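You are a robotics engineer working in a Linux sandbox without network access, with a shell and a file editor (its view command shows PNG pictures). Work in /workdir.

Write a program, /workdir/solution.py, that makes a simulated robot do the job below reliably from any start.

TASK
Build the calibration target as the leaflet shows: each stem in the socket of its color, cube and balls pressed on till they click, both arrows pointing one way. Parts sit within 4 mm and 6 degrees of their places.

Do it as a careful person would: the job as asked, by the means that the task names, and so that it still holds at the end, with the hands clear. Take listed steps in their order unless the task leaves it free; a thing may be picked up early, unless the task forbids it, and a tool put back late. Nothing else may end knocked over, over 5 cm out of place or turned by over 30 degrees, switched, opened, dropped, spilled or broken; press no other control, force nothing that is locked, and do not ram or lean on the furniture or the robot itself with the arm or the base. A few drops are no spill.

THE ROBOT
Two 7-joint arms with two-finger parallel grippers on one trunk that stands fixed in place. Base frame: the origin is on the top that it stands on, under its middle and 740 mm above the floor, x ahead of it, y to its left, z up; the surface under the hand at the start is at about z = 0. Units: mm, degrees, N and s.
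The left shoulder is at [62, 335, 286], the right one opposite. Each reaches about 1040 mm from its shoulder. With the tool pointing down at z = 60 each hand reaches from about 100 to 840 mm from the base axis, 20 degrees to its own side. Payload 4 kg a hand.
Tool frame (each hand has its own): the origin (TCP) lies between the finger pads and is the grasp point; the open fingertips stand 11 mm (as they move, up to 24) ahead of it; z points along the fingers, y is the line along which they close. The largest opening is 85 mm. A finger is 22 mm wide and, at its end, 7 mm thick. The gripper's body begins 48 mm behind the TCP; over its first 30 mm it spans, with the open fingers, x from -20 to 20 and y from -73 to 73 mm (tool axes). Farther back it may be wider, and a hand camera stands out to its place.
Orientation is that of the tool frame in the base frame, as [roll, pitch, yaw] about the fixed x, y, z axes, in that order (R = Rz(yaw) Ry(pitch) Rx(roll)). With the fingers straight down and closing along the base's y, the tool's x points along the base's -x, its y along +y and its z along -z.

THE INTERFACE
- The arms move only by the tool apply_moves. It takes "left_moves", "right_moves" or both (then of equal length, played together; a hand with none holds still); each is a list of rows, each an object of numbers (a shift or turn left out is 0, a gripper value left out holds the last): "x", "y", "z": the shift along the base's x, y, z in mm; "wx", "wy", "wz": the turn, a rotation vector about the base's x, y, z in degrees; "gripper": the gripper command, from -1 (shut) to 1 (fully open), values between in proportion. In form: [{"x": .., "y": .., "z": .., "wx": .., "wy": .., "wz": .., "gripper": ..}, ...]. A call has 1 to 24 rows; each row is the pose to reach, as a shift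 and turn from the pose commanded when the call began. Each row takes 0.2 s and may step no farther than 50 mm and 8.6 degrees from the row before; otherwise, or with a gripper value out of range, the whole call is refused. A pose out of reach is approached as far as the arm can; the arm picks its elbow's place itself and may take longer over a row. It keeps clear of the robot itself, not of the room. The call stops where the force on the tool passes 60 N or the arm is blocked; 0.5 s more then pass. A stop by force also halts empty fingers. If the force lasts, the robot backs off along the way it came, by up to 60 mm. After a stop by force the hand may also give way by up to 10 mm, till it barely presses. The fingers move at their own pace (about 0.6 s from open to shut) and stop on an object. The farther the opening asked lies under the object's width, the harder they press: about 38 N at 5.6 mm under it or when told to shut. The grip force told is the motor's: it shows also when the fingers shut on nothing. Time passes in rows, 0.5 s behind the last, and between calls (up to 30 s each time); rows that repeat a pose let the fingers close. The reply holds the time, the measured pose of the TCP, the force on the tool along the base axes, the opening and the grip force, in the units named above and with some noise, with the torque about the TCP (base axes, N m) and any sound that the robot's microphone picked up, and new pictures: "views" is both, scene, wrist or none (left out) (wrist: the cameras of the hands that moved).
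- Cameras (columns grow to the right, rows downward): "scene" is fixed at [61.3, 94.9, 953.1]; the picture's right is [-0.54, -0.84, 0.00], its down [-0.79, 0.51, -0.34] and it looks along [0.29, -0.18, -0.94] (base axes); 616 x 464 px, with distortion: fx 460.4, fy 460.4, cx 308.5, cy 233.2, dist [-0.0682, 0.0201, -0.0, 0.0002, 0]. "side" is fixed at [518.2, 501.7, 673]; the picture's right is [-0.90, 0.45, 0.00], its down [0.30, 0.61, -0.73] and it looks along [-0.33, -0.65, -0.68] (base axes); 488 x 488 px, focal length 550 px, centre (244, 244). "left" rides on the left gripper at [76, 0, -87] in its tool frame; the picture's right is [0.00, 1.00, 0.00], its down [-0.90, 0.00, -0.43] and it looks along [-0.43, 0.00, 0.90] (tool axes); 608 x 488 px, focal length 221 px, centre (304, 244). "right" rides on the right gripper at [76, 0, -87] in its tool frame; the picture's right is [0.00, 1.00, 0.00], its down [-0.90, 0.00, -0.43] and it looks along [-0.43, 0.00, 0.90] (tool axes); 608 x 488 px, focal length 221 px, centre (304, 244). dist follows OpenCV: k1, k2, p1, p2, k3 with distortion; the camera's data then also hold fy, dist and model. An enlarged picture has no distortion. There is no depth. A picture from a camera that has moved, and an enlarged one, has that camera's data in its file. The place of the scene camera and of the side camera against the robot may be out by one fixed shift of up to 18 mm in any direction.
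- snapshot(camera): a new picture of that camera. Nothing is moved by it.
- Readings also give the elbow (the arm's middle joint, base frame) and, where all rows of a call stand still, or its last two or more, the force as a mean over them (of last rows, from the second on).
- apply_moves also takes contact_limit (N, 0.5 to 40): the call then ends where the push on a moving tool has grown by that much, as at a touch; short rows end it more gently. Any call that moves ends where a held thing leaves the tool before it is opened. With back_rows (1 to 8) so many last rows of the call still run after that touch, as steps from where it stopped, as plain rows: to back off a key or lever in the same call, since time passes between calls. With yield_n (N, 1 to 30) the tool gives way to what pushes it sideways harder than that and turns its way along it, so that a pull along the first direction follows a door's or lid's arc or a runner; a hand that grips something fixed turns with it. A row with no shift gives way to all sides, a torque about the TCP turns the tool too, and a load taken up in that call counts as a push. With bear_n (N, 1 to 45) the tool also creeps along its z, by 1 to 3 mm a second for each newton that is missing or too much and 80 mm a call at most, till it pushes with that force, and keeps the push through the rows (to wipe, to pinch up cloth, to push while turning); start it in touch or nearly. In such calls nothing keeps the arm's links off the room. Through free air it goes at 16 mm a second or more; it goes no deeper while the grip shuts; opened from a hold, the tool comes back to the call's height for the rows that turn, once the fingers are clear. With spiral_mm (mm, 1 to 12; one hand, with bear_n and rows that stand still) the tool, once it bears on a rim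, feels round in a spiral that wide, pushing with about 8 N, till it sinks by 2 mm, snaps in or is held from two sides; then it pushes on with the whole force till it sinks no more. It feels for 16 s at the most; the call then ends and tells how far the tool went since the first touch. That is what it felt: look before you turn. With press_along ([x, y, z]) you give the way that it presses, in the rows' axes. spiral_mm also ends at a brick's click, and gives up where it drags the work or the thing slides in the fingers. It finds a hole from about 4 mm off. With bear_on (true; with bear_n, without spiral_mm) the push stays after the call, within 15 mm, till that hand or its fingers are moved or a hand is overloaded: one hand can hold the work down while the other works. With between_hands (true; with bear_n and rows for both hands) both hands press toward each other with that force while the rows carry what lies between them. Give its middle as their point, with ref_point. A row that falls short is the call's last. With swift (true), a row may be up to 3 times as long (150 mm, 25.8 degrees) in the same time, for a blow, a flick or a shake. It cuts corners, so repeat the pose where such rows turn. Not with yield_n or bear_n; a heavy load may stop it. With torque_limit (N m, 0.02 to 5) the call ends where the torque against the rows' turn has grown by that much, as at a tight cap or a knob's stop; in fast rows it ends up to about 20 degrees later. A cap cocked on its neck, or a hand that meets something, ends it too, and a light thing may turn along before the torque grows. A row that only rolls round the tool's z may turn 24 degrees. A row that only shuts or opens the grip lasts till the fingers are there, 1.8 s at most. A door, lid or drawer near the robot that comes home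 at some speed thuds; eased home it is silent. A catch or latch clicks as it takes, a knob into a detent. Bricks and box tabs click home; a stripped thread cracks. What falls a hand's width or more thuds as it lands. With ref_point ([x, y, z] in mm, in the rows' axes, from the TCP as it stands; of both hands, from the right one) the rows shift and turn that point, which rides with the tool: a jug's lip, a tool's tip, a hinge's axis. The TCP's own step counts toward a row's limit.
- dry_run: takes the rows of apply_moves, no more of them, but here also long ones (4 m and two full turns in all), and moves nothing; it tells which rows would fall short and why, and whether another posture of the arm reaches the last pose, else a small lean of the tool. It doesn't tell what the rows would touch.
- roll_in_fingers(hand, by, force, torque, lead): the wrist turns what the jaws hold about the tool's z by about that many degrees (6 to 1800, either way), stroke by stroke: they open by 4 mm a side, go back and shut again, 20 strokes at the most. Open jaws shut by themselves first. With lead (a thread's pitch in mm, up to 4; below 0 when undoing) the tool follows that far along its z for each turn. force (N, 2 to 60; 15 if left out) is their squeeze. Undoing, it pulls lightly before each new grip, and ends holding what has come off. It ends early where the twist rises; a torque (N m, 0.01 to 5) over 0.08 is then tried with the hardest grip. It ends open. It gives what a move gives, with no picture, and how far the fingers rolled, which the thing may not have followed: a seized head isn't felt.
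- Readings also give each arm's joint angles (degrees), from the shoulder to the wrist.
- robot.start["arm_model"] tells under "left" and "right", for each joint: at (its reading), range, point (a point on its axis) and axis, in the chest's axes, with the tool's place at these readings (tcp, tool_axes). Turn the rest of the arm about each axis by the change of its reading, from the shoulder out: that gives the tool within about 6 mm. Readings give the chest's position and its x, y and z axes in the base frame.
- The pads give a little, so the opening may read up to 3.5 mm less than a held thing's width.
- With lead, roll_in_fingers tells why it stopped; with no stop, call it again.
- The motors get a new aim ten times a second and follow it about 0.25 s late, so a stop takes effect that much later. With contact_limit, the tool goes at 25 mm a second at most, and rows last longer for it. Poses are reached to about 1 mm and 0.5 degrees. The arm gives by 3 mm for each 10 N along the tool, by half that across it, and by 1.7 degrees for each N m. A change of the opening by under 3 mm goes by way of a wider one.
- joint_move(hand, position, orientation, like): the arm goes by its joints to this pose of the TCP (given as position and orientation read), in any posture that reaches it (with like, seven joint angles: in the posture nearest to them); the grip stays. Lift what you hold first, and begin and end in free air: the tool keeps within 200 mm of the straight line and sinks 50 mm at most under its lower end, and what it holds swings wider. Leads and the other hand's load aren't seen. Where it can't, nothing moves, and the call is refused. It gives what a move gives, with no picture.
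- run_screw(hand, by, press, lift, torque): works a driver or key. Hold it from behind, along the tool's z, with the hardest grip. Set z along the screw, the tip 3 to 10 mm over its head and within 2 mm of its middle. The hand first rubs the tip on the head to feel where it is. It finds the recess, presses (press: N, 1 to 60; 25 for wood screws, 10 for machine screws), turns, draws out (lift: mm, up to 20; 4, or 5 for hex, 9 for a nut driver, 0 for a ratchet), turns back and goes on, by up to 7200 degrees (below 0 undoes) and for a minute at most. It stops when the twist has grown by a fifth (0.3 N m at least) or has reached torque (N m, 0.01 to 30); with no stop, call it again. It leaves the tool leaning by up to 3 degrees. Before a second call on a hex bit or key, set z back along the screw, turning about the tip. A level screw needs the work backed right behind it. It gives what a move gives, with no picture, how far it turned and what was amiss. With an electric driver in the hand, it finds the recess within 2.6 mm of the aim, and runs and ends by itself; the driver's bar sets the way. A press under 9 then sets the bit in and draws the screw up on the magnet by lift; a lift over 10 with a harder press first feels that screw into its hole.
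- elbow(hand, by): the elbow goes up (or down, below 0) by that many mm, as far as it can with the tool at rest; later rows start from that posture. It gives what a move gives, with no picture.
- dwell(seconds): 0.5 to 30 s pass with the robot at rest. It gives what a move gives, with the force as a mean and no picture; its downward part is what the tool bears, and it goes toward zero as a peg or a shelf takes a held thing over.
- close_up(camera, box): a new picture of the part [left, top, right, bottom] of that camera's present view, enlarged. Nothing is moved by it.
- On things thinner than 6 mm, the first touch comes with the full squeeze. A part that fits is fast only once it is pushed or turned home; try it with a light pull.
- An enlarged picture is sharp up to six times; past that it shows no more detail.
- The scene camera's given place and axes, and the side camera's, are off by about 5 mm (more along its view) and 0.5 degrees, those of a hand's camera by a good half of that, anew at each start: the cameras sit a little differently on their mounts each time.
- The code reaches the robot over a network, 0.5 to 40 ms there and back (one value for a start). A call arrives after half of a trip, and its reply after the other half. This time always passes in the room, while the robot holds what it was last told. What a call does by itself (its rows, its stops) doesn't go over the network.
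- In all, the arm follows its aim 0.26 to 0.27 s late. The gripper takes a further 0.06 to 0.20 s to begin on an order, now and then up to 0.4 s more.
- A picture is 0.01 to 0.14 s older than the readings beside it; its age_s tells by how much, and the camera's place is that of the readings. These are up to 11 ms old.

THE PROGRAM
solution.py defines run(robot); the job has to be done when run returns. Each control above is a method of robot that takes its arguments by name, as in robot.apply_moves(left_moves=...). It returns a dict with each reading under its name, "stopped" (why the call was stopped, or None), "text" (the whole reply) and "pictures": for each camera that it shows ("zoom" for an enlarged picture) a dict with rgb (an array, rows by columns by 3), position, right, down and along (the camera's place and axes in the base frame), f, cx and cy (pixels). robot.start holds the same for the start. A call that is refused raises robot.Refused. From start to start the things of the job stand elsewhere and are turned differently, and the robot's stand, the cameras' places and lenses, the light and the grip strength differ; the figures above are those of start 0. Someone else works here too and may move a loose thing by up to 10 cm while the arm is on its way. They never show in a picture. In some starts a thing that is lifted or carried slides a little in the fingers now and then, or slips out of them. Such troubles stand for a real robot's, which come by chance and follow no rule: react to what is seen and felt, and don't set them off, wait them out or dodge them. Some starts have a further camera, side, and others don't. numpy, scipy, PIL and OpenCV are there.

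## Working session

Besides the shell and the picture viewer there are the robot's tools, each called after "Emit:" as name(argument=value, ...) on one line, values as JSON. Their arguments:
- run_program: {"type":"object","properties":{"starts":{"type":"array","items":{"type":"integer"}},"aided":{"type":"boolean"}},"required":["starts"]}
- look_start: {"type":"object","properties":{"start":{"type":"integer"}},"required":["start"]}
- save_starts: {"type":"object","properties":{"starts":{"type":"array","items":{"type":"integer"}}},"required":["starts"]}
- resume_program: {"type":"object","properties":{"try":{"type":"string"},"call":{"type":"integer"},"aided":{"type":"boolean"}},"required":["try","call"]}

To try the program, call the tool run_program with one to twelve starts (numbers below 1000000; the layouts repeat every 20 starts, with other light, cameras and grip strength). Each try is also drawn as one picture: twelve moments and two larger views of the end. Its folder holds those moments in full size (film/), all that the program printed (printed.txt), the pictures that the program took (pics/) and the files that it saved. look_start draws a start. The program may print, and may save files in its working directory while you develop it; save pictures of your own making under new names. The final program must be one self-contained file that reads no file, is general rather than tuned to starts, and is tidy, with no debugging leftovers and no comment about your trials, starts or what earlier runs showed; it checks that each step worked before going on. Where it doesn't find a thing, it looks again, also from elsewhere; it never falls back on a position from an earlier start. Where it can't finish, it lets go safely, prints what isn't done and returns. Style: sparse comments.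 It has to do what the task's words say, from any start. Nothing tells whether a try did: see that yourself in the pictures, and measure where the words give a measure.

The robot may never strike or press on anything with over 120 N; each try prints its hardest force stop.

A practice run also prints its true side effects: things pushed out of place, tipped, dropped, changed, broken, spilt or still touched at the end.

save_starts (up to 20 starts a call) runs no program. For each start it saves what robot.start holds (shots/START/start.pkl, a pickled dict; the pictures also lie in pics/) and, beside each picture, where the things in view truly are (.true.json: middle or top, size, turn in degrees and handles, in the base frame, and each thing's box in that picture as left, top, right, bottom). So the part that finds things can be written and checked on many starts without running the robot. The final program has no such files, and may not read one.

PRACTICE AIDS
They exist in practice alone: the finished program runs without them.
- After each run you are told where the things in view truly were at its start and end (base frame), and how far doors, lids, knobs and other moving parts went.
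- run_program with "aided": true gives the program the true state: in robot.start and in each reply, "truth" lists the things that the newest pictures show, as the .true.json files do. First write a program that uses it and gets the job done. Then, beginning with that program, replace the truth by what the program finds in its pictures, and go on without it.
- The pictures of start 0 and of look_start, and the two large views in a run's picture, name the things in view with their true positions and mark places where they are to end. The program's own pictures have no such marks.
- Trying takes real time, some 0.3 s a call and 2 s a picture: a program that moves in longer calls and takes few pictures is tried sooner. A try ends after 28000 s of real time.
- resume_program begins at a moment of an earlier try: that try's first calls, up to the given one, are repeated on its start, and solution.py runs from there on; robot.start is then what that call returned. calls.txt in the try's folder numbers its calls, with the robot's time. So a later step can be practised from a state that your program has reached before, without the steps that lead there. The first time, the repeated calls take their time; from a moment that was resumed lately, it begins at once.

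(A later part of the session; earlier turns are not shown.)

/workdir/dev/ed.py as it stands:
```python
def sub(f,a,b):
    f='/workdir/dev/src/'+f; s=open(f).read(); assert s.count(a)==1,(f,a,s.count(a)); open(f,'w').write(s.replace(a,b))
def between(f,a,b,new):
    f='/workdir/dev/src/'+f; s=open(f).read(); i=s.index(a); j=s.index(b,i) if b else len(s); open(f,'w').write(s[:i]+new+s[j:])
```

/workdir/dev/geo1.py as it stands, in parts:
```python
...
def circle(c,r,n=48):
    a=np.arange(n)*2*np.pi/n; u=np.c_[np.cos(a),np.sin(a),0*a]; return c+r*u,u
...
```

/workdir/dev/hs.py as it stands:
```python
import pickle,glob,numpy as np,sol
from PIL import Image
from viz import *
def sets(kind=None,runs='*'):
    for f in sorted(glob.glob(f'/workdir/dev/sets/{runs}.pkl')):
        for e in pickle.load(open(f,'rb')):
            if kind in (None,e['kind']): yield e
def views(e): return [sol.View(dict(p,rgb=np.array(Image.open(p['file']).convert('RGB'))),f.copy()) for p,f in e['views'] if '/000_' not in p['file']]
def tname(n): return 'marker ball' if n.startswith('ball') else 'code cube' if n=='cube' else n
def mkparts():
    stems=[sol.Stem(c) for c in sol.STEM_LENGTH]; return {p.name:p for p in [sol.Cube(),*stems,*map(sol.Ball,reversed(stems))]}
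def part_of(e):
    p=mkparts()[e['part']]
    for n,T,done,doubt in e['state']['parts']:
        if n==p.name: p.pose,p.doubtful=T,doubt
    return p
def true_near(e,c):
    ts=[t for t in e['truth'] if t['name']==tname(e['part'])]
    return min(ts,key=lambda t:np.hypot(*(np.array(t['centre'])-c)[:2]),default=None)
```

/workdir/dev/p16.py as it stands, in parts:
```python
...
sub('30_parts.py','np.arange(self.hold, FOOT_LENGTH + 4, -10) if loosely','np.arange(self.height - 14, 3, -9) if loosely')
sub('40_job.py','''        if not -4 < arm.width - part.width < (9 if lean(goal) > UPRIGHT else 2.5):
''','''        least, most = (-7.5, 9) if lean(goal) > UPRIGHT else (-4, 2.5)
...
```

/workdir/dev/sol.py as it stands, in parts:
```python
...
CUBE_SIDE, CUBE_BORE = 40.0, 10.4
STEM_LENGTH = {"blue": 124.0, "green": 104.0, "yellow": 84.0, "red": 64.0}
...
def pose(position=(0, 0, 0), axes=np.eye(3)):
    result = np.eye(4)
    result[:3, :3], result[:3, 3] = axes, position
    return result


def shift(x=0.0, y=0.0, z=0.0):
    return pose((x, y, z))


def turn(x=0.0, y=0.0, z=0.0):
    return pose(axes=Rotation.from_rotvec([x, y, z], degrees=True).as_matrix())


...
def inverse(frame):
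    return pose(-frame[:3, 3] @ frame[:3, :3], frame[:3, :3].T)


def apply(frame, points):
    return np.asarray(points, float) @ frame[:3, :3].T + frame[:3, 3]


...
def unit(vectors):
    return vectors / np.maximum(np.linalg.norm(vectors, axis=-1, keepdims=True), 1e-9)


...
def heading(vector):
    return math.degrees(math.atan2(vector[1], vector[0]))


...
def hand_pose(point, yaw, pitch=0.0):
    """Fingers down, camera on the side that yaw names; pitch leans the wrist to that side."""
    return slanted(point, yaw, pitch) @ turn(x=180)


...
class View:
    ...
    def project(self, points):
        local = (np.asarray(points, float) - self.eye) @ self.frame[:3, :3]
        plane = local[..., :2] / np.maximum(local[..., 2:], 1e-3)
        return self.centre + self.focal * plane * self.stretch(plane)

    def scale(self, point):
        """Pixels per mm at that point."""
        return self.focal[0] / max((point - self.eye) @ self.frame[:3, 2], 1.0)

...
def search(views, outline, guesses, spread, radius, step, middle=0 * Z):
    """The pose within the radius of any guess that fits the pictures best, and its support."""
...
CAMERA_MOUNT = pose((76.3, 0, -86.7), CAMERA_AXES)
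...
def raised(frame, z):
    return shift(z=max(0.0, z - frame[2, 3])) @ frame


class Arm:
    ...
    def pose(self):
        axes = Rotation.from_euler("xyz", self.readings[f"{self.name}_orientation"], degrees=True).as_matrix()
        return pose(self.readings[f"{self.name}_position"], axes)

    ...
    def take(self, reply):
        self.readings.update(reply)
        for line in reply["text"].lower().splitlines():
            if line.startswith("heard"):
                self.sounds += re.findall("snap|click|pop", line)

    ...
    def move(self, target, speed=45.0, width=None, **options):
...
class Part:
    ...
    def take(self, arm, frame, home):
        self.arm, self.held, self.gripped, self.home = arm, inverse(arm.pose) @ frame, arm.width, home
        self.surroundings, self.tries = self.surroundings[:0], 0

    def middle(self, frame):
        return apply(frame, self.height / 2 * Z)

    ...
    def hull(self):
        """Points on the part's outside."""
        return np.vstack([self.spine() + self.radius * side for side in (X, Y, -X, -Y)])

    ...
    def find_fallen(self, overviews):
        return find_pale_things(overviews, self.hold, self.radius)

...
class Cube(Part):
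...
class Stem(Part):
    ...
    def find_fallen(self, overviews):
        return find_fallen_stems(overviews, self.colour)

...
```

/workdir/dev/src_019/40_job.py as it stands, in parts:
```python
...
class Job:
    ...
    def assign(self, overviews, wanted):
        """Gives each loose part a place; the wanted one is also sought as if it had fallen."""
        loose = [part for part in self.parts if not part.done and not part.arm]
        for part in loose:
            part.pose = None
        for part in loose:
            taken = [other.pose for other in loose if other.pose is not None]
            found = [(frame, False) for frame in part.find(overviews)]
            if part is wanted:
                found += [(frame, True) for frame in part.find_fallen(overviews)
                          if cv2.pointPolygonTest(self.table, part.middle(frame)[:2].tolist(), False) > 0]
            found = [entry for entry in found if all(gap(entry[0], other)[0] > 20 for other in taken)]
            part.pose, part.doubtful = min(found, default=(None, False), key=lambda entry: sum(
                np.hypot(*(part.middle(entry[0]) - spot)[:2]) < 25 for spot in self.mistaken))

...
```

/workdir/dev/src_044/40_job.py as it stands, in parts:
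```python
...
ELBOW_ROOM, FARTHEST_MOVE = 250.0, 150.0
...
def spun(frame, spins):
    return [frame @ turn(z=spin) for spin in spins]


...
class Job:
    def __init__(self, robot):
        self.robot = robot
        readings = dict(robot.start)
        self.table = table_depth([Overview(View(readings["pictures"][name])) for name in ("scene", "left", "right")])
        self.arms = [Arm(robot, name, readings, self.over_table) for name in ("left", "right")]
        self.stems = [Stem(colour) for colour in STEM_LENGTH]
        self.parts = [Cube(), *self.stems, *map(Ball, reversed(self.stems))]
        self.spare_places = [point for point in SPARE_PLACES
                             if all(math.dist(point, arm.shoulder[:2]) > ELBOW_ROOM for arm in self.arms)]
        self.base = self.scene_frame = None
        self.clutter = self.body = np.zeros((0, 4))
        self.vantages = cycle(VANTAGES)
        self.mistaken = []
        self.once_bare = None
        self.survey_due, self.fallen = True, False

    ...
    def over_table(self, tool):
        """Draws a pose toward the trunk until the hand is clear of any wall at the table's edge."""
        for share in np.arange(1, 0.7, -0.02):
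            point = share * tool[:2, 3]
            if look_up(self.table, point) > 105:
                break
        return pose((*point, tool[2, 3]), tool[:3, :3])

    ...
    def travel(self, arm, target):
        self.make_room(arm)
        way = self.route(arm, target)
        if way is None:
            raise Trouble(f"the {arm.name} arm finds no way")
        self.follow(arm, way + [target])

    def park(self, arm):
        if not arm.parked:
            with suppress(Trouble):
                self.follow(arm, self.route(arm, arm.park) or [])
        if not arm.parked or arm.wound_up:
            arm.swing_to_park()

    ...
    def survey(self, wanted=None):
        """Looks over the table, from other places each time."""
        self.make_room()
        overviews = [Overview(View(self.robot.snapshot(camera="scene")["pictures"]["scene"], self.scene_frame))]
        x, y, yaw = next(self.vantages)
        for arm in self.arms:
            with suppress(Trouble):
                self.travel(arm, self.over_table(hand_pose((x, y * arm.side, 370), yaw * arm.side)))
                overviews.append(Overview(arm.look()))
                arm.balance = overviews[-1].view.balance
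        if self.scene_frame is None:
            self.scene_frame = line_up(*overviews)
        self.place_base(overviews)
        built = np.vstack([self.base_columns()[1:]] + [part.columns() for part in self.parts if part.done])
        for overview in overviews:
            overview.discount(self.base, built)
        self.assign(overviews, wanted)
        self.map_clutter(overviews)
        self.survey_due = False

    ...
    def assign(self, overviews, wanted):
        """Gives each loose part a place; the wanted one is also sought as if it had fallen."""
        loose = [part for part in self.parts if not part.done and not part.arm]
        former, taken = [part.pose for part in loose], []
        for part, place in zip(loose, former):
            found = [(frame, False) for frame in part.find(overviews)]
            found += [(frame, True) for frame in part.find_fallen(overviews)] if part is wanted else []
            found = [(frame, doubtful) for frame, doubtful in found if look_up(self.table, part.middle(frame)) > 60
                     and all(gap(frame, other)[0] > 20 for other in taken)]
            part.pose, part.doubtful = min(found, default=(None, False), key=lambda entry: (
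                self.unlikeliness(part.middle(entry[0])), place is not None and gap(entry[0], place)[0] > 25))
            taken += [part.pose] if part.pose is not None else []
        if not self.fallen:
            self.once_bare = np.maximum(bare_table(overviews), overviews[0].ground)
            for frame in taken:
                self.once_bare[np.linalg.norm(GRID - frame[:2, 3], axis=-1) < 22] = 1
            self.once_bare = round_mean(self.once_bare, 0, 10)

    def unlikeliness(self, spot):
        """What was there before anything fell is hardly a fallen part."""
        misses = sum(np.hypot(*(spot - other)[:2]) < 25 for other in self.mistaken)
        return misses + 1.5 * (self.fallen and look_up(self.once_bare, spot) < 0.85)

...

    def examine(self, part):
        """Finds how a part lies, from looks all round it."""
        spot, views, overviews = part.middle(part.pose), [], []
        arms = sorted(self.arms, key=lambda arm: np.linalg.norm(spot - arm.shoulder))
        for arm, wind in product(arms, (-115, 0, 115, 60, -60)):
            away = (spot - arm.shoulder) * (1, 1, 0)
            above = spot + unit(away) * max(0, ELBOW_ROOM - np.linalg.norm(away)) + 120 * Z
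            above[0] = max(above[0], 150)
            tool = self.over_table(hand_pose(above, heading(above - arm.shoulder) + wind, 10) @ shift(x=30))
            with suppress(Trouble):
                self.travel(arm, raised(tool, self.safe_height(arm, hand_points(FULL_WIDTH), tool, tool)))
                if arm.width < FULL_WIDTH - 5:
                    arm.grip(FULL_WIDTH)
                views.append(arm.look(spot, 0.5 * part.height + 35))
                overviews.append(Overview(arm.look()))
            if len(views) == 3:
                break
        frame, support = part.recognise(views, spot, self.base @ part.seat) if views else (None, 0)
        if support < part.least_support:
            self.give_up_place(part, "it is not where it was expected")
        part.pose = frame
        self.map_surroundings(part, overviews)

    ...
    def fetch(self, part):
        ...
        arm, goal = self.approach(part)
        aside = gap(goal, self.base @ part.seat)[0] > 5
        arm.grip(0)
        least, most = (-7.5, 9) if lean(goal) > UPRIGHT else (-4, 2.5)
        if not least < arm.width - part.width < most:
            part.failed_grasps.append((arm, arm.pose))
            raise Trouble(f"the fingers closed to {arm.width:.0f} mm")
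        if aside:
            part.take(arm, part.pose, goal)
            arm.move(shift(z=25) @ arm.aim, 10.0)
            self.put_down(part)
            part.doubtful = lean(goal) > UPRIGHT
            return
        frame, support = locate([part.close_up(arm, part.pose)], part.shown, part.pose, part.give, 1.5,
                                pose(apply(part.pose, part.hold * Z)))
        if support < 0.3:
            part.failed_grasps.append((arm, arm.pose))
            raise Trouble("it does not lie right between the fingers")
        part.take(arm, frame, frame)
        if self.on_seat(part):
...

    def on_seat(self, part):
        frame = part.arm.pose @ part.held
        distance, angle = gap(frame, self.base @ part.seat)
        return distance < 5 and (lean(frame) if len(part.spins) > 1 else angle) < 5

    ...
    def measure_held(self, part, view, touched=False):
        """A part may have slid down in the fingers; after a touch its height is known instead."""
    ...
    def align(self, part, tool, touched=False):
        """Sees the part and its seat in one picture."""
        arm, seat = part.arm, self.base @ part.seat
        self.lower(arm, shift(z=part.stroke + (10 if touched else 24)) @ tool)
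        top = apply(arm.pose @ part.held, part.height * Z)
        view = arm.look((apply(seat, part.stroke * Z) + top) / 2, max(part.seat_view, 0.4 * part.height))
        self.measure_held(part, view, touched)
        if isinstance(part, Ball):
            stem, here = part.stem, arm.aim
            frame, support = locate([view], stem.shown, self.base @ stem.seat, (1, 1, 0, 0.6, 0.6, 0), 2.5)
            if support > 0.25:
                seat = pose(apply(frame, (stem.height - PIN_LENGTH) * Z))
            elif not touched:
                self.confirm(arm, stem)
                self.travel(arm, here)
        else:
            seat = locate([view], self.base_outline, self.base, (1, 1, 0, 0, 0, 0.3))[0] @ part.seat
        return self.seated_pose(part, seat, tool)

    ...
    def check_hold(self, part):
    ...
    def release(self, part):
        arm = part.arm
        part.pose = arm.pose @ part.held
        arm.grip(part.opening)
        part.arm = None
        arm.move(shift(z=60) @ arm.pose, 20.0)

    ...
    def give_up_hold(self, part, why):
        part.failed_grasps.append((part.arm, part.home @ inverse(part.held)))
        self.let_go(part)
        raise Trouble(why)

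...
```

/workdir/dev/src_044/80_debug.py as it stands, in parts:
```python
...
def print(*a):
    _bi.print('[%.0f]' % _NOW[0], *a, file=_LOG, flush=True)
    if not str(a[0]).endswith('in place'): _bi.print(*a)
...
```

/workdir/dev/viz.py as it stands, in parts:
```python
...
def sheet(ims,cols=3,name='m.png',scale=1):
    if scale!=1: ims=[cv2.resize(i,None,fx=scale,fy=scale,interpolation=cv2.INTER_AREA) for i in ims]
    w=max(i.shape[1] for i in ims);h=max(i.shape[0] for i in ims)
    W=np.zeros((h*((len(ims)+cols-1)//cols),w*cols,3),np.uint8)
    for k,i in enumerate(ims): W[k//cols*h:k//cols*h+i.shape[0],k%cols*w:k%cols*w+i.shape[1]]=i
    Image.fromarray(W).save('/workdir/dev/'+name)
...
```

View /workdir/dev/m.png

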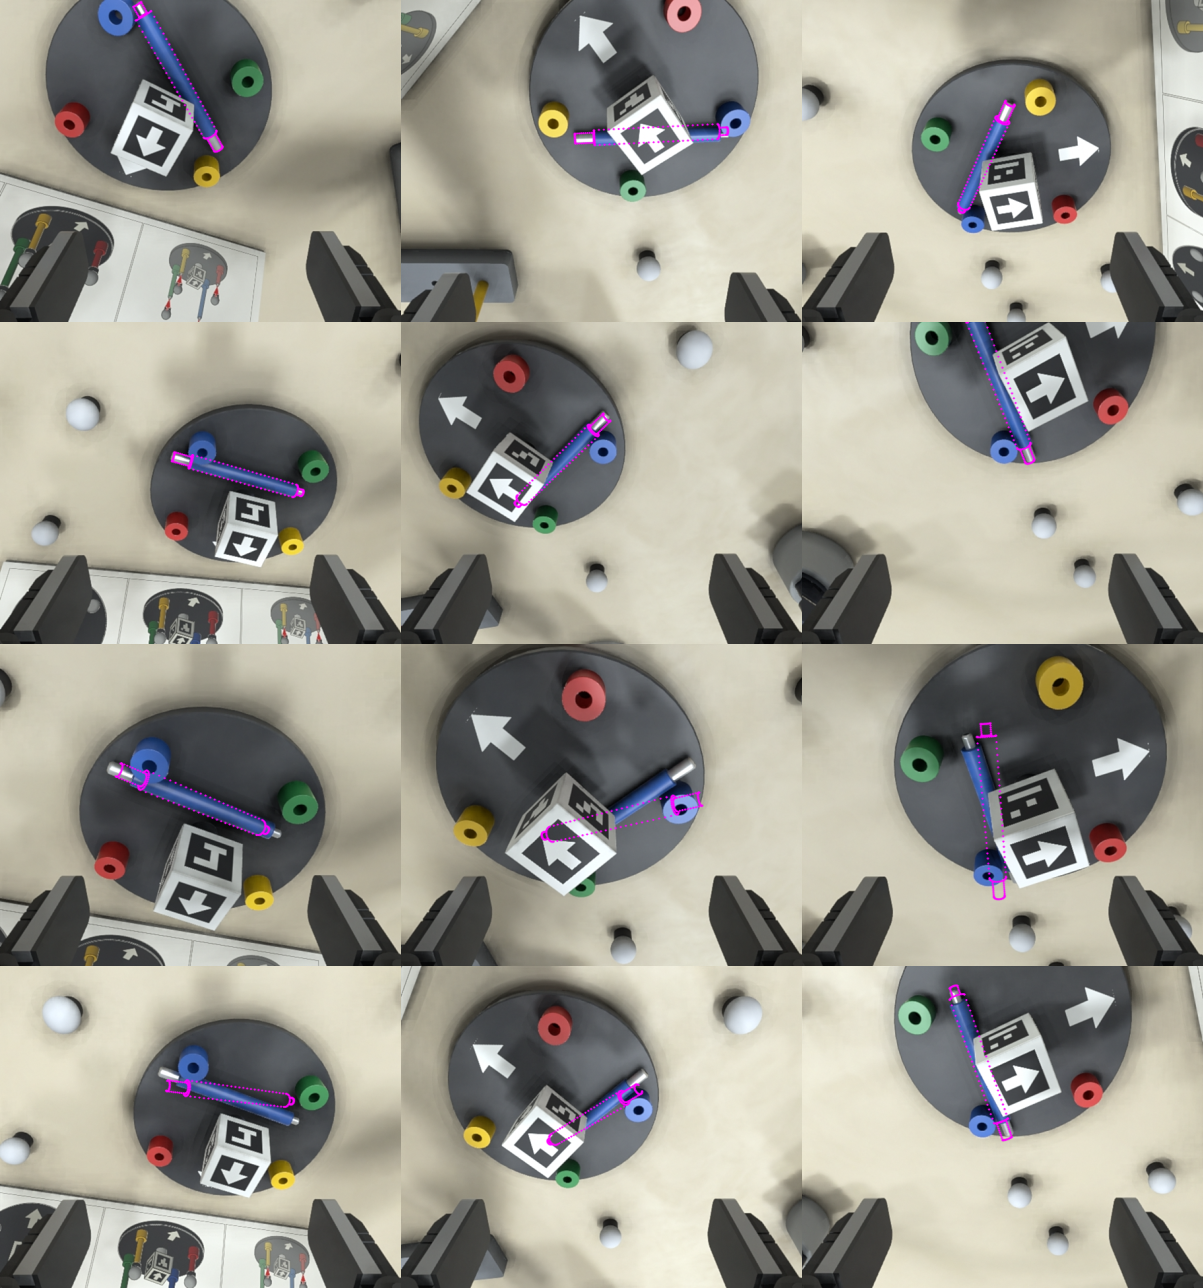

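```bash
cd /workdir/dev; (timeout 500 python3 harvest.py 045_start97 1100 & timeout 500 python3 harvest.py 045_start88 1100; wait); grep -h "pop" ../runs/0[2-4]*/log.txt | cut -c1-120 | head; cat > t52.py <<'E'
from hs import *
import sys,time
ims=[]
for run,t0,truth in (('045_start91',900,(315,46,25)),('045_start97',800,(193,-96,25))):
  for e in list(x for x in sets('survey',run) if x['t']>t0)[:2]:
    vs=views(e); print(run,round(e['t']),len(vs))
    for v in vs:
        u=v.project(np.array(truth,float)); r=int(100*v.scale(np.array(truth,float)))
        im=cv2.resize(cv2.getRectSubPix(v.rgb,(2*r,2*r),tuple(map(float,u))),(300,300),interpolation=cv2.INTER_CUBIC); cv2.circle(im,(150,150),24,(255,0,255),1); ims.append(im)
sheet(ims,6,scale=.7)
E
python3 t52.py
```

```text
045_start97 39 1100.9
045_start88 37 1100.2
  [186] left (279.0 51.5 64.8 y-127.3 l33.0) F [-0.5  0.6 -2. ] w 11.6 ['heard: pop']
045_start91 944 3
045_start91 1001 3
045_start97 841 3
045_start97 878 3
```

View /workdir/dev/m.png

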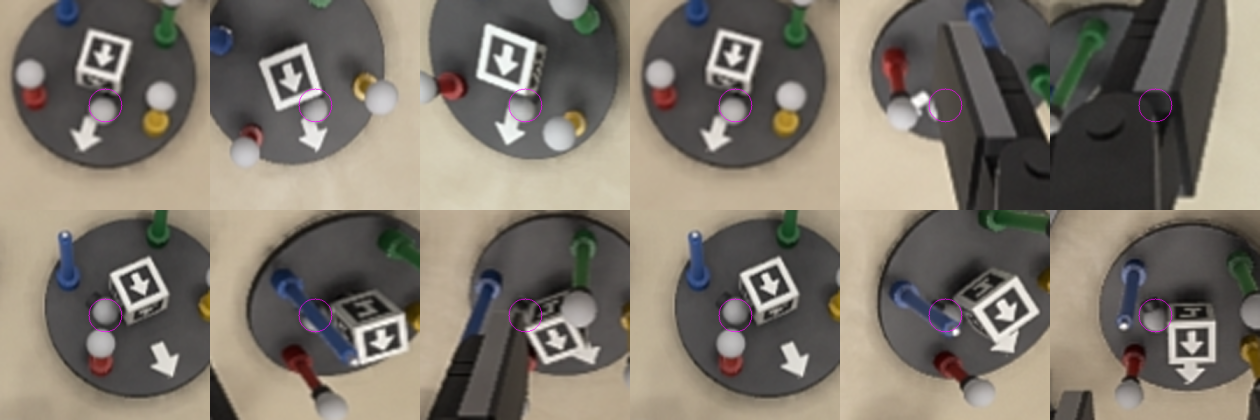

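```bash
cd /workdir/dev; cat ed.py; cat src/80_debug.py | sed -n 1,61p; cat mkresume.py; python3 - <<'E'
import glob,re,numpy as np
rows=[]
for f in glob.glob('/workdir/runs/0[34][3-9]*/log.txt'):
    L=open(f).read().splitlines()
    for a,b in zip(L,L[1:]):
        if 'held moved' in a and ' align ' in b:
            s=eval(re.search(r'sup (\[.*?\])',a).group(1)); rows.append((max(s),f.split('/')[3],a.strip()[:130]))
rows.sort(); print(len(rows)); [print(r) for r in rows[:14]]
E
```

```text
def sub(f,a,b):
    f='/workdir/dev/src/'+f; s=open(f).read(); assert s.count(a)==1,(f,a,s.count(a)); open(f,'w').write(s.replace(a,b))
def between(f,a,b,new):
    f='/workdir/dev/src/'+f; s=open(f).read(); i=s.index(a); j=s.index(b,i) if b else len(s); open(f,'w').write(s[:i]+new+s[j:])


# ---- dev only
import builtins as _bi
np.set_printoptions(precision=1, suppress=True, linewidth=200)
_NOW = [0.0]
_LOG = open('log.txt', 'w')
def _log(*a): _bi.print('  [%.0f]' % _NOW[0], *a, file=_LOG, flush=True)
def print(*a):
    _bi.print('[%.0f]' % _NOW[0], *a, file=_LOG, flush=True)
    if not str(a[0]).endswith('in place'): _bi.print(*a)
def _p(T): return 'None' if T is None else '(%.1f %.1f %.1f y%.1f l%.1f)' % (*T[:3, 3], heading(T[:3, 0]), lean(T) if lean(T) < 112 else 180 - lean(T))
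def _wrap(cls, name, after):
    f = getattr(cls, name)
    def g(*a, **k):
        r = f(*a, **k); after(r, *a, **k); return r
    setattr(cls, name, g)
def _take(r, arm, reply):
    _NOW[0] = reply['time']
    extra = [l for l in reply['text'].split('\n') if l and not l.startswith(('time', 'left_', 'right_', 'chest', 'left joints', 'right joints', 'stops so far'))]
    extra = [e[:110] if 'changed by as much' not in e else 'TOUCH' for e in extra]
    if extra or reply['stopped']: _log(arm.name, _p(arm.pose), 'F', np.array(reply[arm.name + '_wrist_force']), 'w', arm.width, reply['stopped'] if not extra else extra)
_wrap(Arm, 'take', _take)
_wrap(Arm, 'swing_to_park', lambda r, a: _log('swing', a.name, _p(a.pose), np.round(a.readings[a.name + '_joint angles'])))
_wrap(Job, 'survey', lambda r, j, *a: _log('survey base', _p(j.base), *[p.name[:3] + '?' * int(p.doubtful) + _p(p.pose).replace('.0', '') for p in j.parts if not p.done]))
_sv = Job.survey
def _survey(j, *a):
    _ALL.clear(); return _sv(j, *a)
Job.survey = _survey
_wrap(Job, 'assign', lambda r, j, o, p: p and _log('assign', p.name, p.pose is not None and p.middle(p.pose)[:2], '?' * int(p.doubtful), 'TRUE', *[(t['centre'], t['tilt']) for t in _ALL.values() if t['name'] == ('marker ball' if isinstance(p, Ball) else 'code cube' if isinstance(p, Cube) else p.name) and (t['centre'][2] < 80 or not isinstance(p, Ball))]))
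_ALL = {}
_wrap(Job, 'calibrate', lambda r, j, a: _log('calib', a.name, difference(CAMERA_MOUNT, a.mount), _p(j.base), _SUP[-1]))
_wrap(Job, 'plan', lambda r, j, p: _log('plan', p.name, r[0].name, _p(r[1]), 'height %.0f' % r[2][-1][2, 3], len(r[2]), 'goal', _p(r[3])))
_wrap(Job, 'inspect', lambda r, j, a, p: _log('inspect', _p(p.pose), 'sup', _SUP[-6:], 'TRUE', _true(p, p.pose)))
_wrap(Job, 'fetch', lambda r, j, p: p.arm and _log('fetched', difference(p.pose, p.home), 'sup', _SUP[-3:], 'w', p.arm.width, 'TRUE', _true(p, p.home)))
_wrap(Job, 'examine', lambda r, j, p: _log('examine', _p(p.pose), 'axis %.0f' % heading(p.pose[:3, 2]), 'sup', _SUP[-3:], 'TRUE', _true(p, p.pose)))
_wrap(Job, 'check_base', lambda r, j, *a: _log('base', _p(j.base), r, 'sup', _SUP[-1:]))
_wrap(Job, 'align', lambda r, j, p, t, *a: _log('align', _p(r), 'change', difference(t, r), 'sup', _SUP[-1:]))
_wrap(Job, 'press', lambda r, j, p, t: _log('press', r, difference(t, p.arm.pose)))
_wrap(Job, 'seated', lambda r, j, a, p: _log('seated', r, _SUP[-1], difference(j.base @ p.seat, _LAST[0])))
_SUP = []
_LAST = [None]
_fit = fit
def fit(*a, **k):
    r = _fit(*a, **k); _SUP.append(round(float(r[1]), 2)); return r
_locate = locate
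def locate(*a, **k):
    r = _locate(*a, **k); _LAST[0] = r[0]; return r
_TRUTH = []
def _true(part, T):
    c = apply(T, part.height / 2 * Z)
    name = 'marker ball' if isinstance(part, Ball) else 'code cube' if isinstance(part, Cube) else part.name
    t = min((t for t in _TRUTH if t['name'] == name), key=lambda t: np.linalg.norm(c - t['centre']), default=None)
    return None if t is None else (np.array(t['centre']) - c, t['tilt'])
_mh = Job.measure_held
def _measure(j, part, view, *a):
    old = part.held.copy(); n = len(_SUP); r = _mh(j, part, view, *a); tool = part.arm.pose
    t = _true(part, tool @ old); c = part.height / 2 * Z
    _log('held moved', apply(part.held, c) - apply(old, c), difference(old, part.held)[3:], 'sup', _SUP[n:], 'TRUE', t and (t[0] @ tool[:3, :3], t[1]))
    return r
Job.measure_held = _measure
"""mkresume.py DIR CALL : solution.py = current program + debug, set up to go on from that call of that try"""
import sys,os,pickle,types,io,contextlib,zlib,base64,subprocess,numpy as np,cv2
from replay import *
name,call=sys.argv[1],int(sys.argv[2]); cache=f'/tmp/res_{name}_{call}.txt'
if not os.path.exists(cache):
    d,recs=records('/workdir/runs/'+name); os.makedirs('/tmp/h_'+name,exist_ok=True); os.chdir('/tmp/h_'+name)
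    text=open(d+'/solution.py').read().split('import pickle as _pk')[0]
    m=types.ModuleType('m'); exec(compile(text,'solution','exec'),m.__dict__)
    R=Fake(recs[:call+1],1e9); job=m.Job(R)
    with contextlib.redirect_stdout(io.StringIO()):
        try: job.run()
        except End: pass
    print('time',R.time,[(p.name,p.done,bool(p.arm)) for p in job.parts])
    st=dict(job={k:getattr(job,k) for k in ('base','scene_frame','clutter','body','mistaken','survey_due','fallen')},
            maps={k:getattr(job,k).astype(np.float16) for k in ('table','once_bare')},
            arms=[{k:getattr(a,k) for k in ('mount','balance','park','aim')} for a in job.arms],
            parts=[dict({k:getattr(p,k) for k in ('pose','home','held','gripped','done','doubtful')},arm=p.arm and p.arm.name) for p in job.parts],
            model=recs[0][2]['arm_model'])
    open(cache,'w').write(base64.b64encode(zlib.compress(pickle.dumps(st))).decode())
subprocess.run(['/workdir/dev/build.sh']+sys.argv[3:])
open('/workdir/solution.py','a').write('''
import zlib as _zl, base64 as _b6
_ST = _pk.loads(_zl.decompress(_b6.b64decode(%r)))
def _run(robot):
    start = dict(robot.dwell(seconds=0.5)); start['arm_model'] = _ST['model']
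    start['pictures'] = {c: robot.snapshot(camera=c)['pictures'][c] for c in ('scene', 'left', 'right')}
    robot.start = start; job = Job(robot); job.__dict__.update(_ST['job'])
    job.__dict__.update({k: v.astype(np.float32) for k, v in _ST['maps'].items()})
    for a, s in zip(job.arms, _ST['arms']): a.__dict__.update(s)
    for p, s in zip(job.parts, _ST['parts']): p.__dict__.update(s); p.arm = next((a for a in job.arms if a.name == s['arm']), None)
    job.prepare = lambda: True
    job.run()
''' % open(cache).read())
504
(0.2, '045_start95', '[203] held moved [0.1 0.  0.1] [ 0.   0.2 -0. ] sup [0.12, 0.18, 0.2, 0.18, 0.17] TRUE (array([27.4, -0.1,  7.4]), 44)')
(0.46, '045_start92', '[216] held moved [ 0.  -0.1  0. ] [-0. -0. -0.] sup [0.44, 0.46, 0.44, 0.4, 0.36] TRUE (array([-2.4,  1.9, -1. ]), 5)')
(0.48, '045_start88', '[322] held moved [-0.1  0.2 -0.4] [-0.   0.1  0. ] sup [0.43, 0.48, 0.4, 0.38, 0.34] TRUE (array([ 0. ,  0.1, -0.3]), 0)')
(0.49, '045_start97', '[311] held moved [0.  0.2 0.1] [-0.1 -0.1  0.1] sup [0.49, 0.33, 0.31, 0.3, 0.3] TRUE (array([0.3, 0. , 1. ]), 0)')
(0.51, '038_start82', '[167] held moved [-0.2 -0.1 25.6] [ 0.2 -0.2  0. ] sup [0.24, 0.51, 0.49, 0.5, 0.49] TRUE (array([-6.4, -1. , 23.8]), 9)')
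(0.51, '045_start94', '[447] held moved [0.3 0.1 0.1] [-0.1  0.1  0.1] sup [0.51, 0.32, 0.32, 0.42, 0.45] TRUE (array([-0.1,  0.1,  0.4]), 1)')
(0.51, '045_start96', '[306] held moved [-0.2 -0.   0. ] [ 0.  -0.2 -0. ] sup [0.51, 0.35, 0.31, 0.29, 0.34] TRUE (array([0.1, 0. , 0.1]), 0)')
(0.52, '034_start57', '[327] held moved [ 0.8  0.1 -5.6] [  0.  -13.5  -0. ] sup [0.28, 0.49, 0.4, 0.42, 0.52] TRUE (array([ 0.9, -0.4, -3.3]), 13)')
(0.52, '038_start83', '[243] held moved [ 0.4  0.  16.8] [-0.1  2.9 -0. ] sup [0.18, 0.52, 0.43, 0.45, 0.39] TRUE (array([ 1.8,  0.6, 15.7]), 2)')
(0.52, '045_start92', '[222] held moved [ 2.2  0.1 -0. ] [-0.1  3.1 -0. ] sup [0.43, 0.44, 0.47, 0.51, 0.52] TRUE (array([-2.6,  1.4, -1.1]), 6)')
(0.53, '045_start92', '[204] held moved [ 0.6  0.  -0. ] [-0.1  3.  -0. ] sup [0.41, 0.46, 0.4, 0.53, 0.39] TRUE (array([ 0.2,  1.4, -0.2]), 1)')
(0.53, '045_start92', '[229] held moved [-7.1 -0.  -0.2] [ -0.  -12.    0.1] sup [0.38, 0.47, 0.48, 0.53, 0.49] TRUE (array([-5.6,  2.5,  0.6]), 11)')
(0.53, '045_start94', '[458] held moved [ 2.   0.3 -3.1] [-0.1 -1.4  0.1] sup [0.37, 0.51, 0.44, 0.53, 0.53] TRUE (array([-0.1, -0.6, -1.2]), 3)')
(0.54, '034_start57', '[343] held moved [-0.  0.  0.] [-0. -0. -0.] sup [0.54, 0.51, 0.49, 0.46, 0.49] TRUE (array([ 2.9, -0.8, -1.6]), 26)')
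```

```bash
cd /workdir/dev; cat > p19.py <<'E'
from ed import *
f='40_job.py'
sub(f,'''            found += [(frame, True) for frame in part.find_fallen(overviews)] if part is wanted else []
''','''            found += [(frame, True) for frame in part.find_fallen(overviews) + self.nooks() if part is wanted]
''') if 0 else None
sub(f,'''            found += [(frame, True) for frame in part.find_fallen(overviews)] if part is wanted else []
''','''            if part is wanted:
                found += [(frame, True) for frame in part.find_fallen(overviews) + self.nooks()]
''')
sub(f,'''    def unlikeliness(self, spot):''','''    def nooks(self):
        """Places beside the fitted cube, where a fallen part does not stand out from afar."""
        return spun(self.base, range(0, 360, 90)) if 0 else [
            self.base @ turn(z=yaw) @ shift(x=45) for yaw in range(0, 360, 90) if self.fallen and self.cube.done]

    def unlikeliness(self, spot):''')
sub(f,'''spun(self.base, range(0, 360, 90)) if 0 else [
            self.base''','''[self.base''')
sub(f,'''        self.stems = [Stem(colour) for colour in STEM_LENGTH]
        self.parts = [Cube(), ''','''        self.cube, self.stems = Cube(), [Stem(colour) for colour in STEM_LENGTH]
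        self.parts = [self.cube, ''')
between(f,'''    def examine(self, part):''','''            with suppress(Trouble):
                self.travel(arm, raised(tool, self.safe''','''    def viewpoints(self, arm, spot):
        """Hand poses all round the spot; those that look across the cube come last."""
        def hidden(tool):
            sight = spot + 0.25 * (apply(tool, CAMERA_MOUNT[:3, 3]) - spot)
            return max(0.0, 60 - math.dist(sight[:2], self.base[:2, 3])) * self.cube.done

        away = (spot - arm.shoulder) * (1, 1, 0)
        above = spot + unit(away) * max(0, ELBOW_ROOM - np.linalg.norm(away)) + 120 * Z
        above[0] = max(above[0], 150)
        tools = [self.over_table(hand_pose(above, heading(above - arm.shoulder) + wind, 10) @ shift(x=30))
                 for wind in (-115, 0, 115, 60, -60)]
        return [(arm, tool) for tool in sorted(tools, key=hidden)]

    def examine(self, part):
        """Finds how a part lies, from looks all round it."""
        spot, views, overviews = part.middle(part.pose), [], []
        near, far = sorted(self.arms, key=lambda arm: np.linalg.norm(spot - arm.shoulder))
        for arm, tool in self.viewpoints(near, spot) + self.viewpoints(far, spot):
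''')
sub(f,'''            part.take(arm, part.pose, goal)
            arm.move(shift(z=25) @ arm.aim, 10.0)
''','''            part.take(arm, part.pose, goal)
            self.lift(part)
''')
sub(f,'''            return
        arm.move(shift(z=25) @ arm.aim, 10.0)
''','''            return
        self.lift(part)
''')
sub(f,'''    def on_seat(self, part):''','''    def under_cube(self, part, frame):
        points = apply(inverse(self.base) @ frame, part.hull())
        return self.cube.done and np.abs(points[:, :2]).max(1).min() < CUBE_SIDE / 2 + 1

    def lift(self, part):
        """A part that reaches under the cube is first drawn out along its length."""
        arm, frame = part.arm, part.arm.pose @ part.held
        along = unit(frame[:3, 2] * (1, 1, 0))
        along *= np.sign(along @ (arm.pose[:3, 3] - self.base[:3, 3]))
        draw = next((step for step in range(0, 150, 5) if not self.under_cube(part, pose(step * along) @ frame)), 0)
        try:
            if draw:
                arm.move(pose((draw + 5) * along + 2 * Z) @ arm.aim, 5.0, contact_limit=7)
        except Trouble:
            self.release(part)
            raise
        arm.move(shift(z=25) @ arm.aim, 10.0)

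    def on_seat(self, part):''')
sub(f,'''        self.measure_held(part, view, touched)
        if isinstance''','''        if self.measure_held(part, view, touched) < 0.3:
            self.check_hold(part)
            self.give_up_hold(part, "it does not lie right between the fingers")
        if isinstance''')
E
python3 p19.py; ./build.sh; diff -r src_044 src | head -120; for s in 91 95 97; do echo == $s; grep -n "" ../runs/045_start$s/calls.txt | head -2 | cut -c1-200; done; grep -v dry_run ../runs/045_start95/calls.txt | awk '$0 ~ /1[12][0-9]\.[0-9] s/' | cut -c1-130 | head -20
```

```text
diff -r src_044/40_job.py src/40_job.py
30,31c30,31
<         self.stems = [Stem(colour) for colour in STEM_LENGTH]
<         self.parts = [Cube(), *self.stems, *map(Ball, reversed(self.stems))]
---
>         self.cube, self.stems = Cube(), [Stem(colour) for colour in STEM_LENGTH]
>         self.parts = [self.cube, *self.stems, *map(Ball, reversed(self.stems))]
180c180,181
<             found += [(frame, True) for frame in part.find_fallen(overviews)] if part is wanted else []
---
>             if part is wanted:
>                 found += [(frame, True) for frame in part.find_fallen(overviews) + self.nooks()]
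191a193,196
>     def nooks(self):
>         """Places beside the fitted cube, where a fallen part does not stand out from afar."""
>         return [self.base @ turn(z=yaw) @ shift(x=45) for yaw in range(0, 360, 90) if self.fallen and self.cube.done]
> 
284a290,302
>     def viewpoints(self, arm, spot):
>         """Hand poses all round the spot; those that look across the cube come last."""
>         def hidden(tool):
>             sight = spot + 0.25 * (apply(tool, CAMERA_MOUNT[:3, 3]) - spot)
>             return max(0.0, 60 - math.dist(sight[:2], self.base[:2, 3])) * self.cube.done
> 
>         away = (spot - arm.shoulder) * (1, 1, 0)
>         above = spot + unit(away) * max(0, ELBOW_ROOM - np.linalg.norm(away)) + 120 * Z
>         above[0] = max(above[0], 150)
>         tools = [self.over_table(hand_pose(above, heading(above - arm.shoulder) + wind, 10) @ shift(x=30))
>                  for wind in (-115, 0, 115, 60, -60)]
>         return [(arm, tool) for tool in sorted(tools, key=hidden)]
> 
288,293c306,307
<         arms = sorted(self.arms, key=lambda arm: np.linalg.norm(spot - arm.shoulder))
<         for arm, wind in product(arms, (-115, 0, 115, 60, -60)):
<             away = (spot - arm.shoulder) * (1, 1, 0)
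<             above = spot + unit(away) * max(0, ELBOW_ROOM - np.linalg.norm(away)) + 120 * Z
<             above[0] = max(above[0], 150)
<             tool = self.over_table(hand_pose(above, heading(above - arm.shoulder) + wind, 10) @ shift(x=30))
---
>         near, far = sorted(self.arms, key=lambda arm: np.linalg.norm(spot - arm.shoulder))
>         for arm, tool in self.viewpoints(near, spot) + self.viewpoints(far, spot):
464c478
<             arm.move(shift(z=25) @ arm.aim, 10.0)
---
>             self.lift(part)
476c490
<         arm.move(shift(z=25) @ arm.aim, 10.0)
---
>         self.lift(part)
483a498,515
>     def under_cube(self, part, frame):
>         points = apply(inverse(self.base) @ frame, part.hull())
>         return self.cube.done and np.abs(points[:, :2]).max(1).min() < CUBE_SIDE / 2 + 1
> 
>     def lift(self, part):
>         """A part that reaches under the cube is first drawn out along its length."""
>         arm, frame = part.arm, part.arm.pose @ part.held
>         along = unit(frame[:3, 2] * (1, 1, 0))
>         along *= np.sign(along @ (arm.pose[:3, 3] - self.base[:3, 3]))
>         draw = next((step for step in range(0, 150, 5) if not self.under_cube(part, pose(step * along) @ frame)), 0)
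>         try:
>             if draw:
>                 arm.move(pose((draw + 5) * along + 2 * Z) @ arm.aim, 5.0, contact_limit=7)
>         except Trouble:
>             self.release(part)
>             raise
>         arm.move(shift(z=25) @ arm.aim, 10.0)
> 
531c563,565
<         self.measure_held(part, view, touched)
---
>         if self.measure_held(part, view, touched) < 0.3:
>             self.check_hold(part)
>             self.give_up_hold(part, "it does not lie right between the fingers")
== 91
1:1 2.0 s apply_moves
2:2 5.8 s joint_move
== 95
1:1 1.6 s apply_moves
2:2 15.2 s joint_move
== 97
1:1 1.8 s apply_moves
2:2 5.2 s joint_move
88 110.3 s apply_moves
89 113.5 s apply_moves
90 114.4 s apply_moves
91 115.1 s apply_moves
93 116.5 s apply_moves
94 118.8 s apply_moves
95 119.5 s apply_moves
96 119.5 s snapshot
98 122.8 s apply_moves
99 123.5 s apply_moves
100 123.5 s snapshot
102 126.7 s apply_moves
104 129.9 s apply_moves
105 129.9 s snapshot
836 1111.8 s apply_moves
837 1111.8 s snapshot
839 1116.5 s apply_moves
840 1116.5 s snapshot
842 1121.1 s apply_moves
844 1125.7 s apply_moves
```

```bash
cd /workdir/dev; python3 - <<'E'
from ed import *
f='40_job.py'
between(f,'''        """A part that reaches under''','''        try:
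            if draw''','''        """A part that reaches under the cube is first drawn out, a stem along its length."""
        arm, frame = part.arm, part.arm.pose @ part.held
        out = arm.pose[:3, 3] - self.base[:3, 3]
        out = unit((frame[:3, 2] * (frame[:3, 2] @ out) if isinstance(part, Stem) else out) * (1, 1, 0))
        draw = next((step for step in range(0, 150, 5) if not self.under_cube(part, pose(step * out) @ frame)), 0)
''')
sub(f,'(draw + 5) * along + 2 * Z','(draw + 5) * out + 2 * Z')
E
time python3 mkresume.py 045_start95 95; awk '$2>=915 && $2<=930' ../runs/045_start91/calls.txt | grep -v dry | tr '\n' ';'; echo;  awk '$2>=795 && $2<=803' ../runs/045_start97/calls.txt | grep -v dry | tr '\n' ';'
```

```text
time 119.5 [('cube', True, False), ('blue stem', False, False), ('green stem', False, False), ('yellow stem', False, False), ('red stem', False, False), ('ball on the red stem', False, False), ('ball on the yellow stem', False, False), ('ball on the green stem', False, False), ('ball on the blue stem', False, False)]
730 916.1 s apply_moves;731 917.7 s apply_moves;732 917.7 s close_up;735 919.3 s apply_moves;736 922.8 s apply_moves;737 924.6 s apply_moves;738 924.6 s snapshot;739 925.9 s apply_moves;740 926.6 s apply_moves;742 927.8 s apply_moves;
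653 797.3 s apply_moves;654 798.2 s apply_moves;655 799.0 s apply_moves;657 800.5 s apply_moves;
real	0m13.022s
user	0m12.765s
sys	0m0.288s
```

Emit:
resume_program(try="045_start95", call=95, aided=true)

```text
start 95: the program ran to its end; ended at 757 s after 542 calls; force stops 0; side effects: none; picture: runs/046_start95/film.png
truly, at the start (base frame, mm): target base middle [329.0, 75.0, 23.0], turned 87.0 degrees; green stem middle [377.0, 435.0, 58.0], turned -130.0 degrees; red stem middle [345.0, 397.0, 38.0], turned -130.0 degrees; blue stem middle [313.0, 358.0, 68.0], turned -130.0 degrees; yellow stem middle [281.0, 320.0, 48.0], turned -130.0 degrees; marker ball middle [403.0, -112.0, 16.0], turned -24.0 degrees; marker ball middle [276.0, -161.0, 16.0], turned -44.0 degrees; marker ball middle [185.0, 173.0, 16.0], turned 53.0 degrees; marker ball middle [269.0, -70.0, 16.0], turned -22.0 degrees; code cube middle [143.0, 38.0, 20.0], turned 115.0 degrees; leaflet middle [556.0, 44.0, 133.0], turned -87.0 degrees; pen pot middle [555.0, 500.0, 49.0], turned -90.0 degrees; stem holder middle [329.0, 377.0, 11.0], turned -130.0 degrees; notebook middle [555.0, -320.0, 7.0], turned -96.0 degrees
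truly, at the end (base frame, mm): target base middle [329.0, 75.0, 23.0], turned 88.0 degrees; green stem middle [279.0, 123.0, 68.0], turned -132.0 degrees; red stem middle [366.0, 17.0, 48.0], turned -133.0 degrees; blue stem middle [279.0, 27.0, 78.0], turned -31.0 degrees; yellow stem middle [365.0, 133.0, 58.0], turned -178.0 degrees; marker ball middle [279.0, 27.0, 148.0], turned -43.0 degrees; marker ball middle [279.0, 123.0, 128.0], turned -45.0 degrees; marker ball middle [366.0, 17.0, 88.0], turned 51.0 degrees; marker ball middle [365.0, 133.0, 108.0], turned -25.0 degrees; code cube middle [329.0, 75.0, 54.0], turned 87.0 degrees; stem holder middle [329.0, 377.0, 11.0], turned -130.0 degrees; pen pot middle [555.0, 500.0, 49.0], turned -90.0 degrees; notebook middle [555.0, -320.0, 7.0], turned -96.0 degrees; parts bin middle [555.0, -620.0, 63.0], turned -88.0 degrees
blue stem: it is not seen standing where it was expected
blue stem: the fingers closed to 0 mm
blue stem: the left arm was stopped: stopped in row 3 (left hand): the force on the tool changed by as much as was asked; the commanded pose now lies on the row's line, as far along as the tool got
blue stem: the left arm was stopped: stopped in row 3 (left hand): the force on the tool changed by as much as was asked; the commanded pose now lies on the row's line, as far along as the tool got
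blue stem: the left arm was stopped: stopped in row 5 (left hand): the force on the tool changed by as much as was asked; the commanded pose now lies on the row's line, as far along as the tool got
blue stem: the left arm was stopped: stopped in row 5 (left hand): the force on the tool changed by as much as was asked; the commanded pose now lies on the row's line, as far along as the tool got
blue stem: the left arm was stopped: stopped in row 5 (left hand): the force on the tool changed by as much as was asked; the commanded pose now lies on the row's line, as far along as the tool got
blue stem: the left arm was stopped: stopped in row 6 (left hand): the force on the tool changed by as much as was asked; the commanded pose now lies on the row's line, as far along as the tool got
ball on the blue stem: it is not seen standing where it was expected
The target is built.
real seconds 577
```

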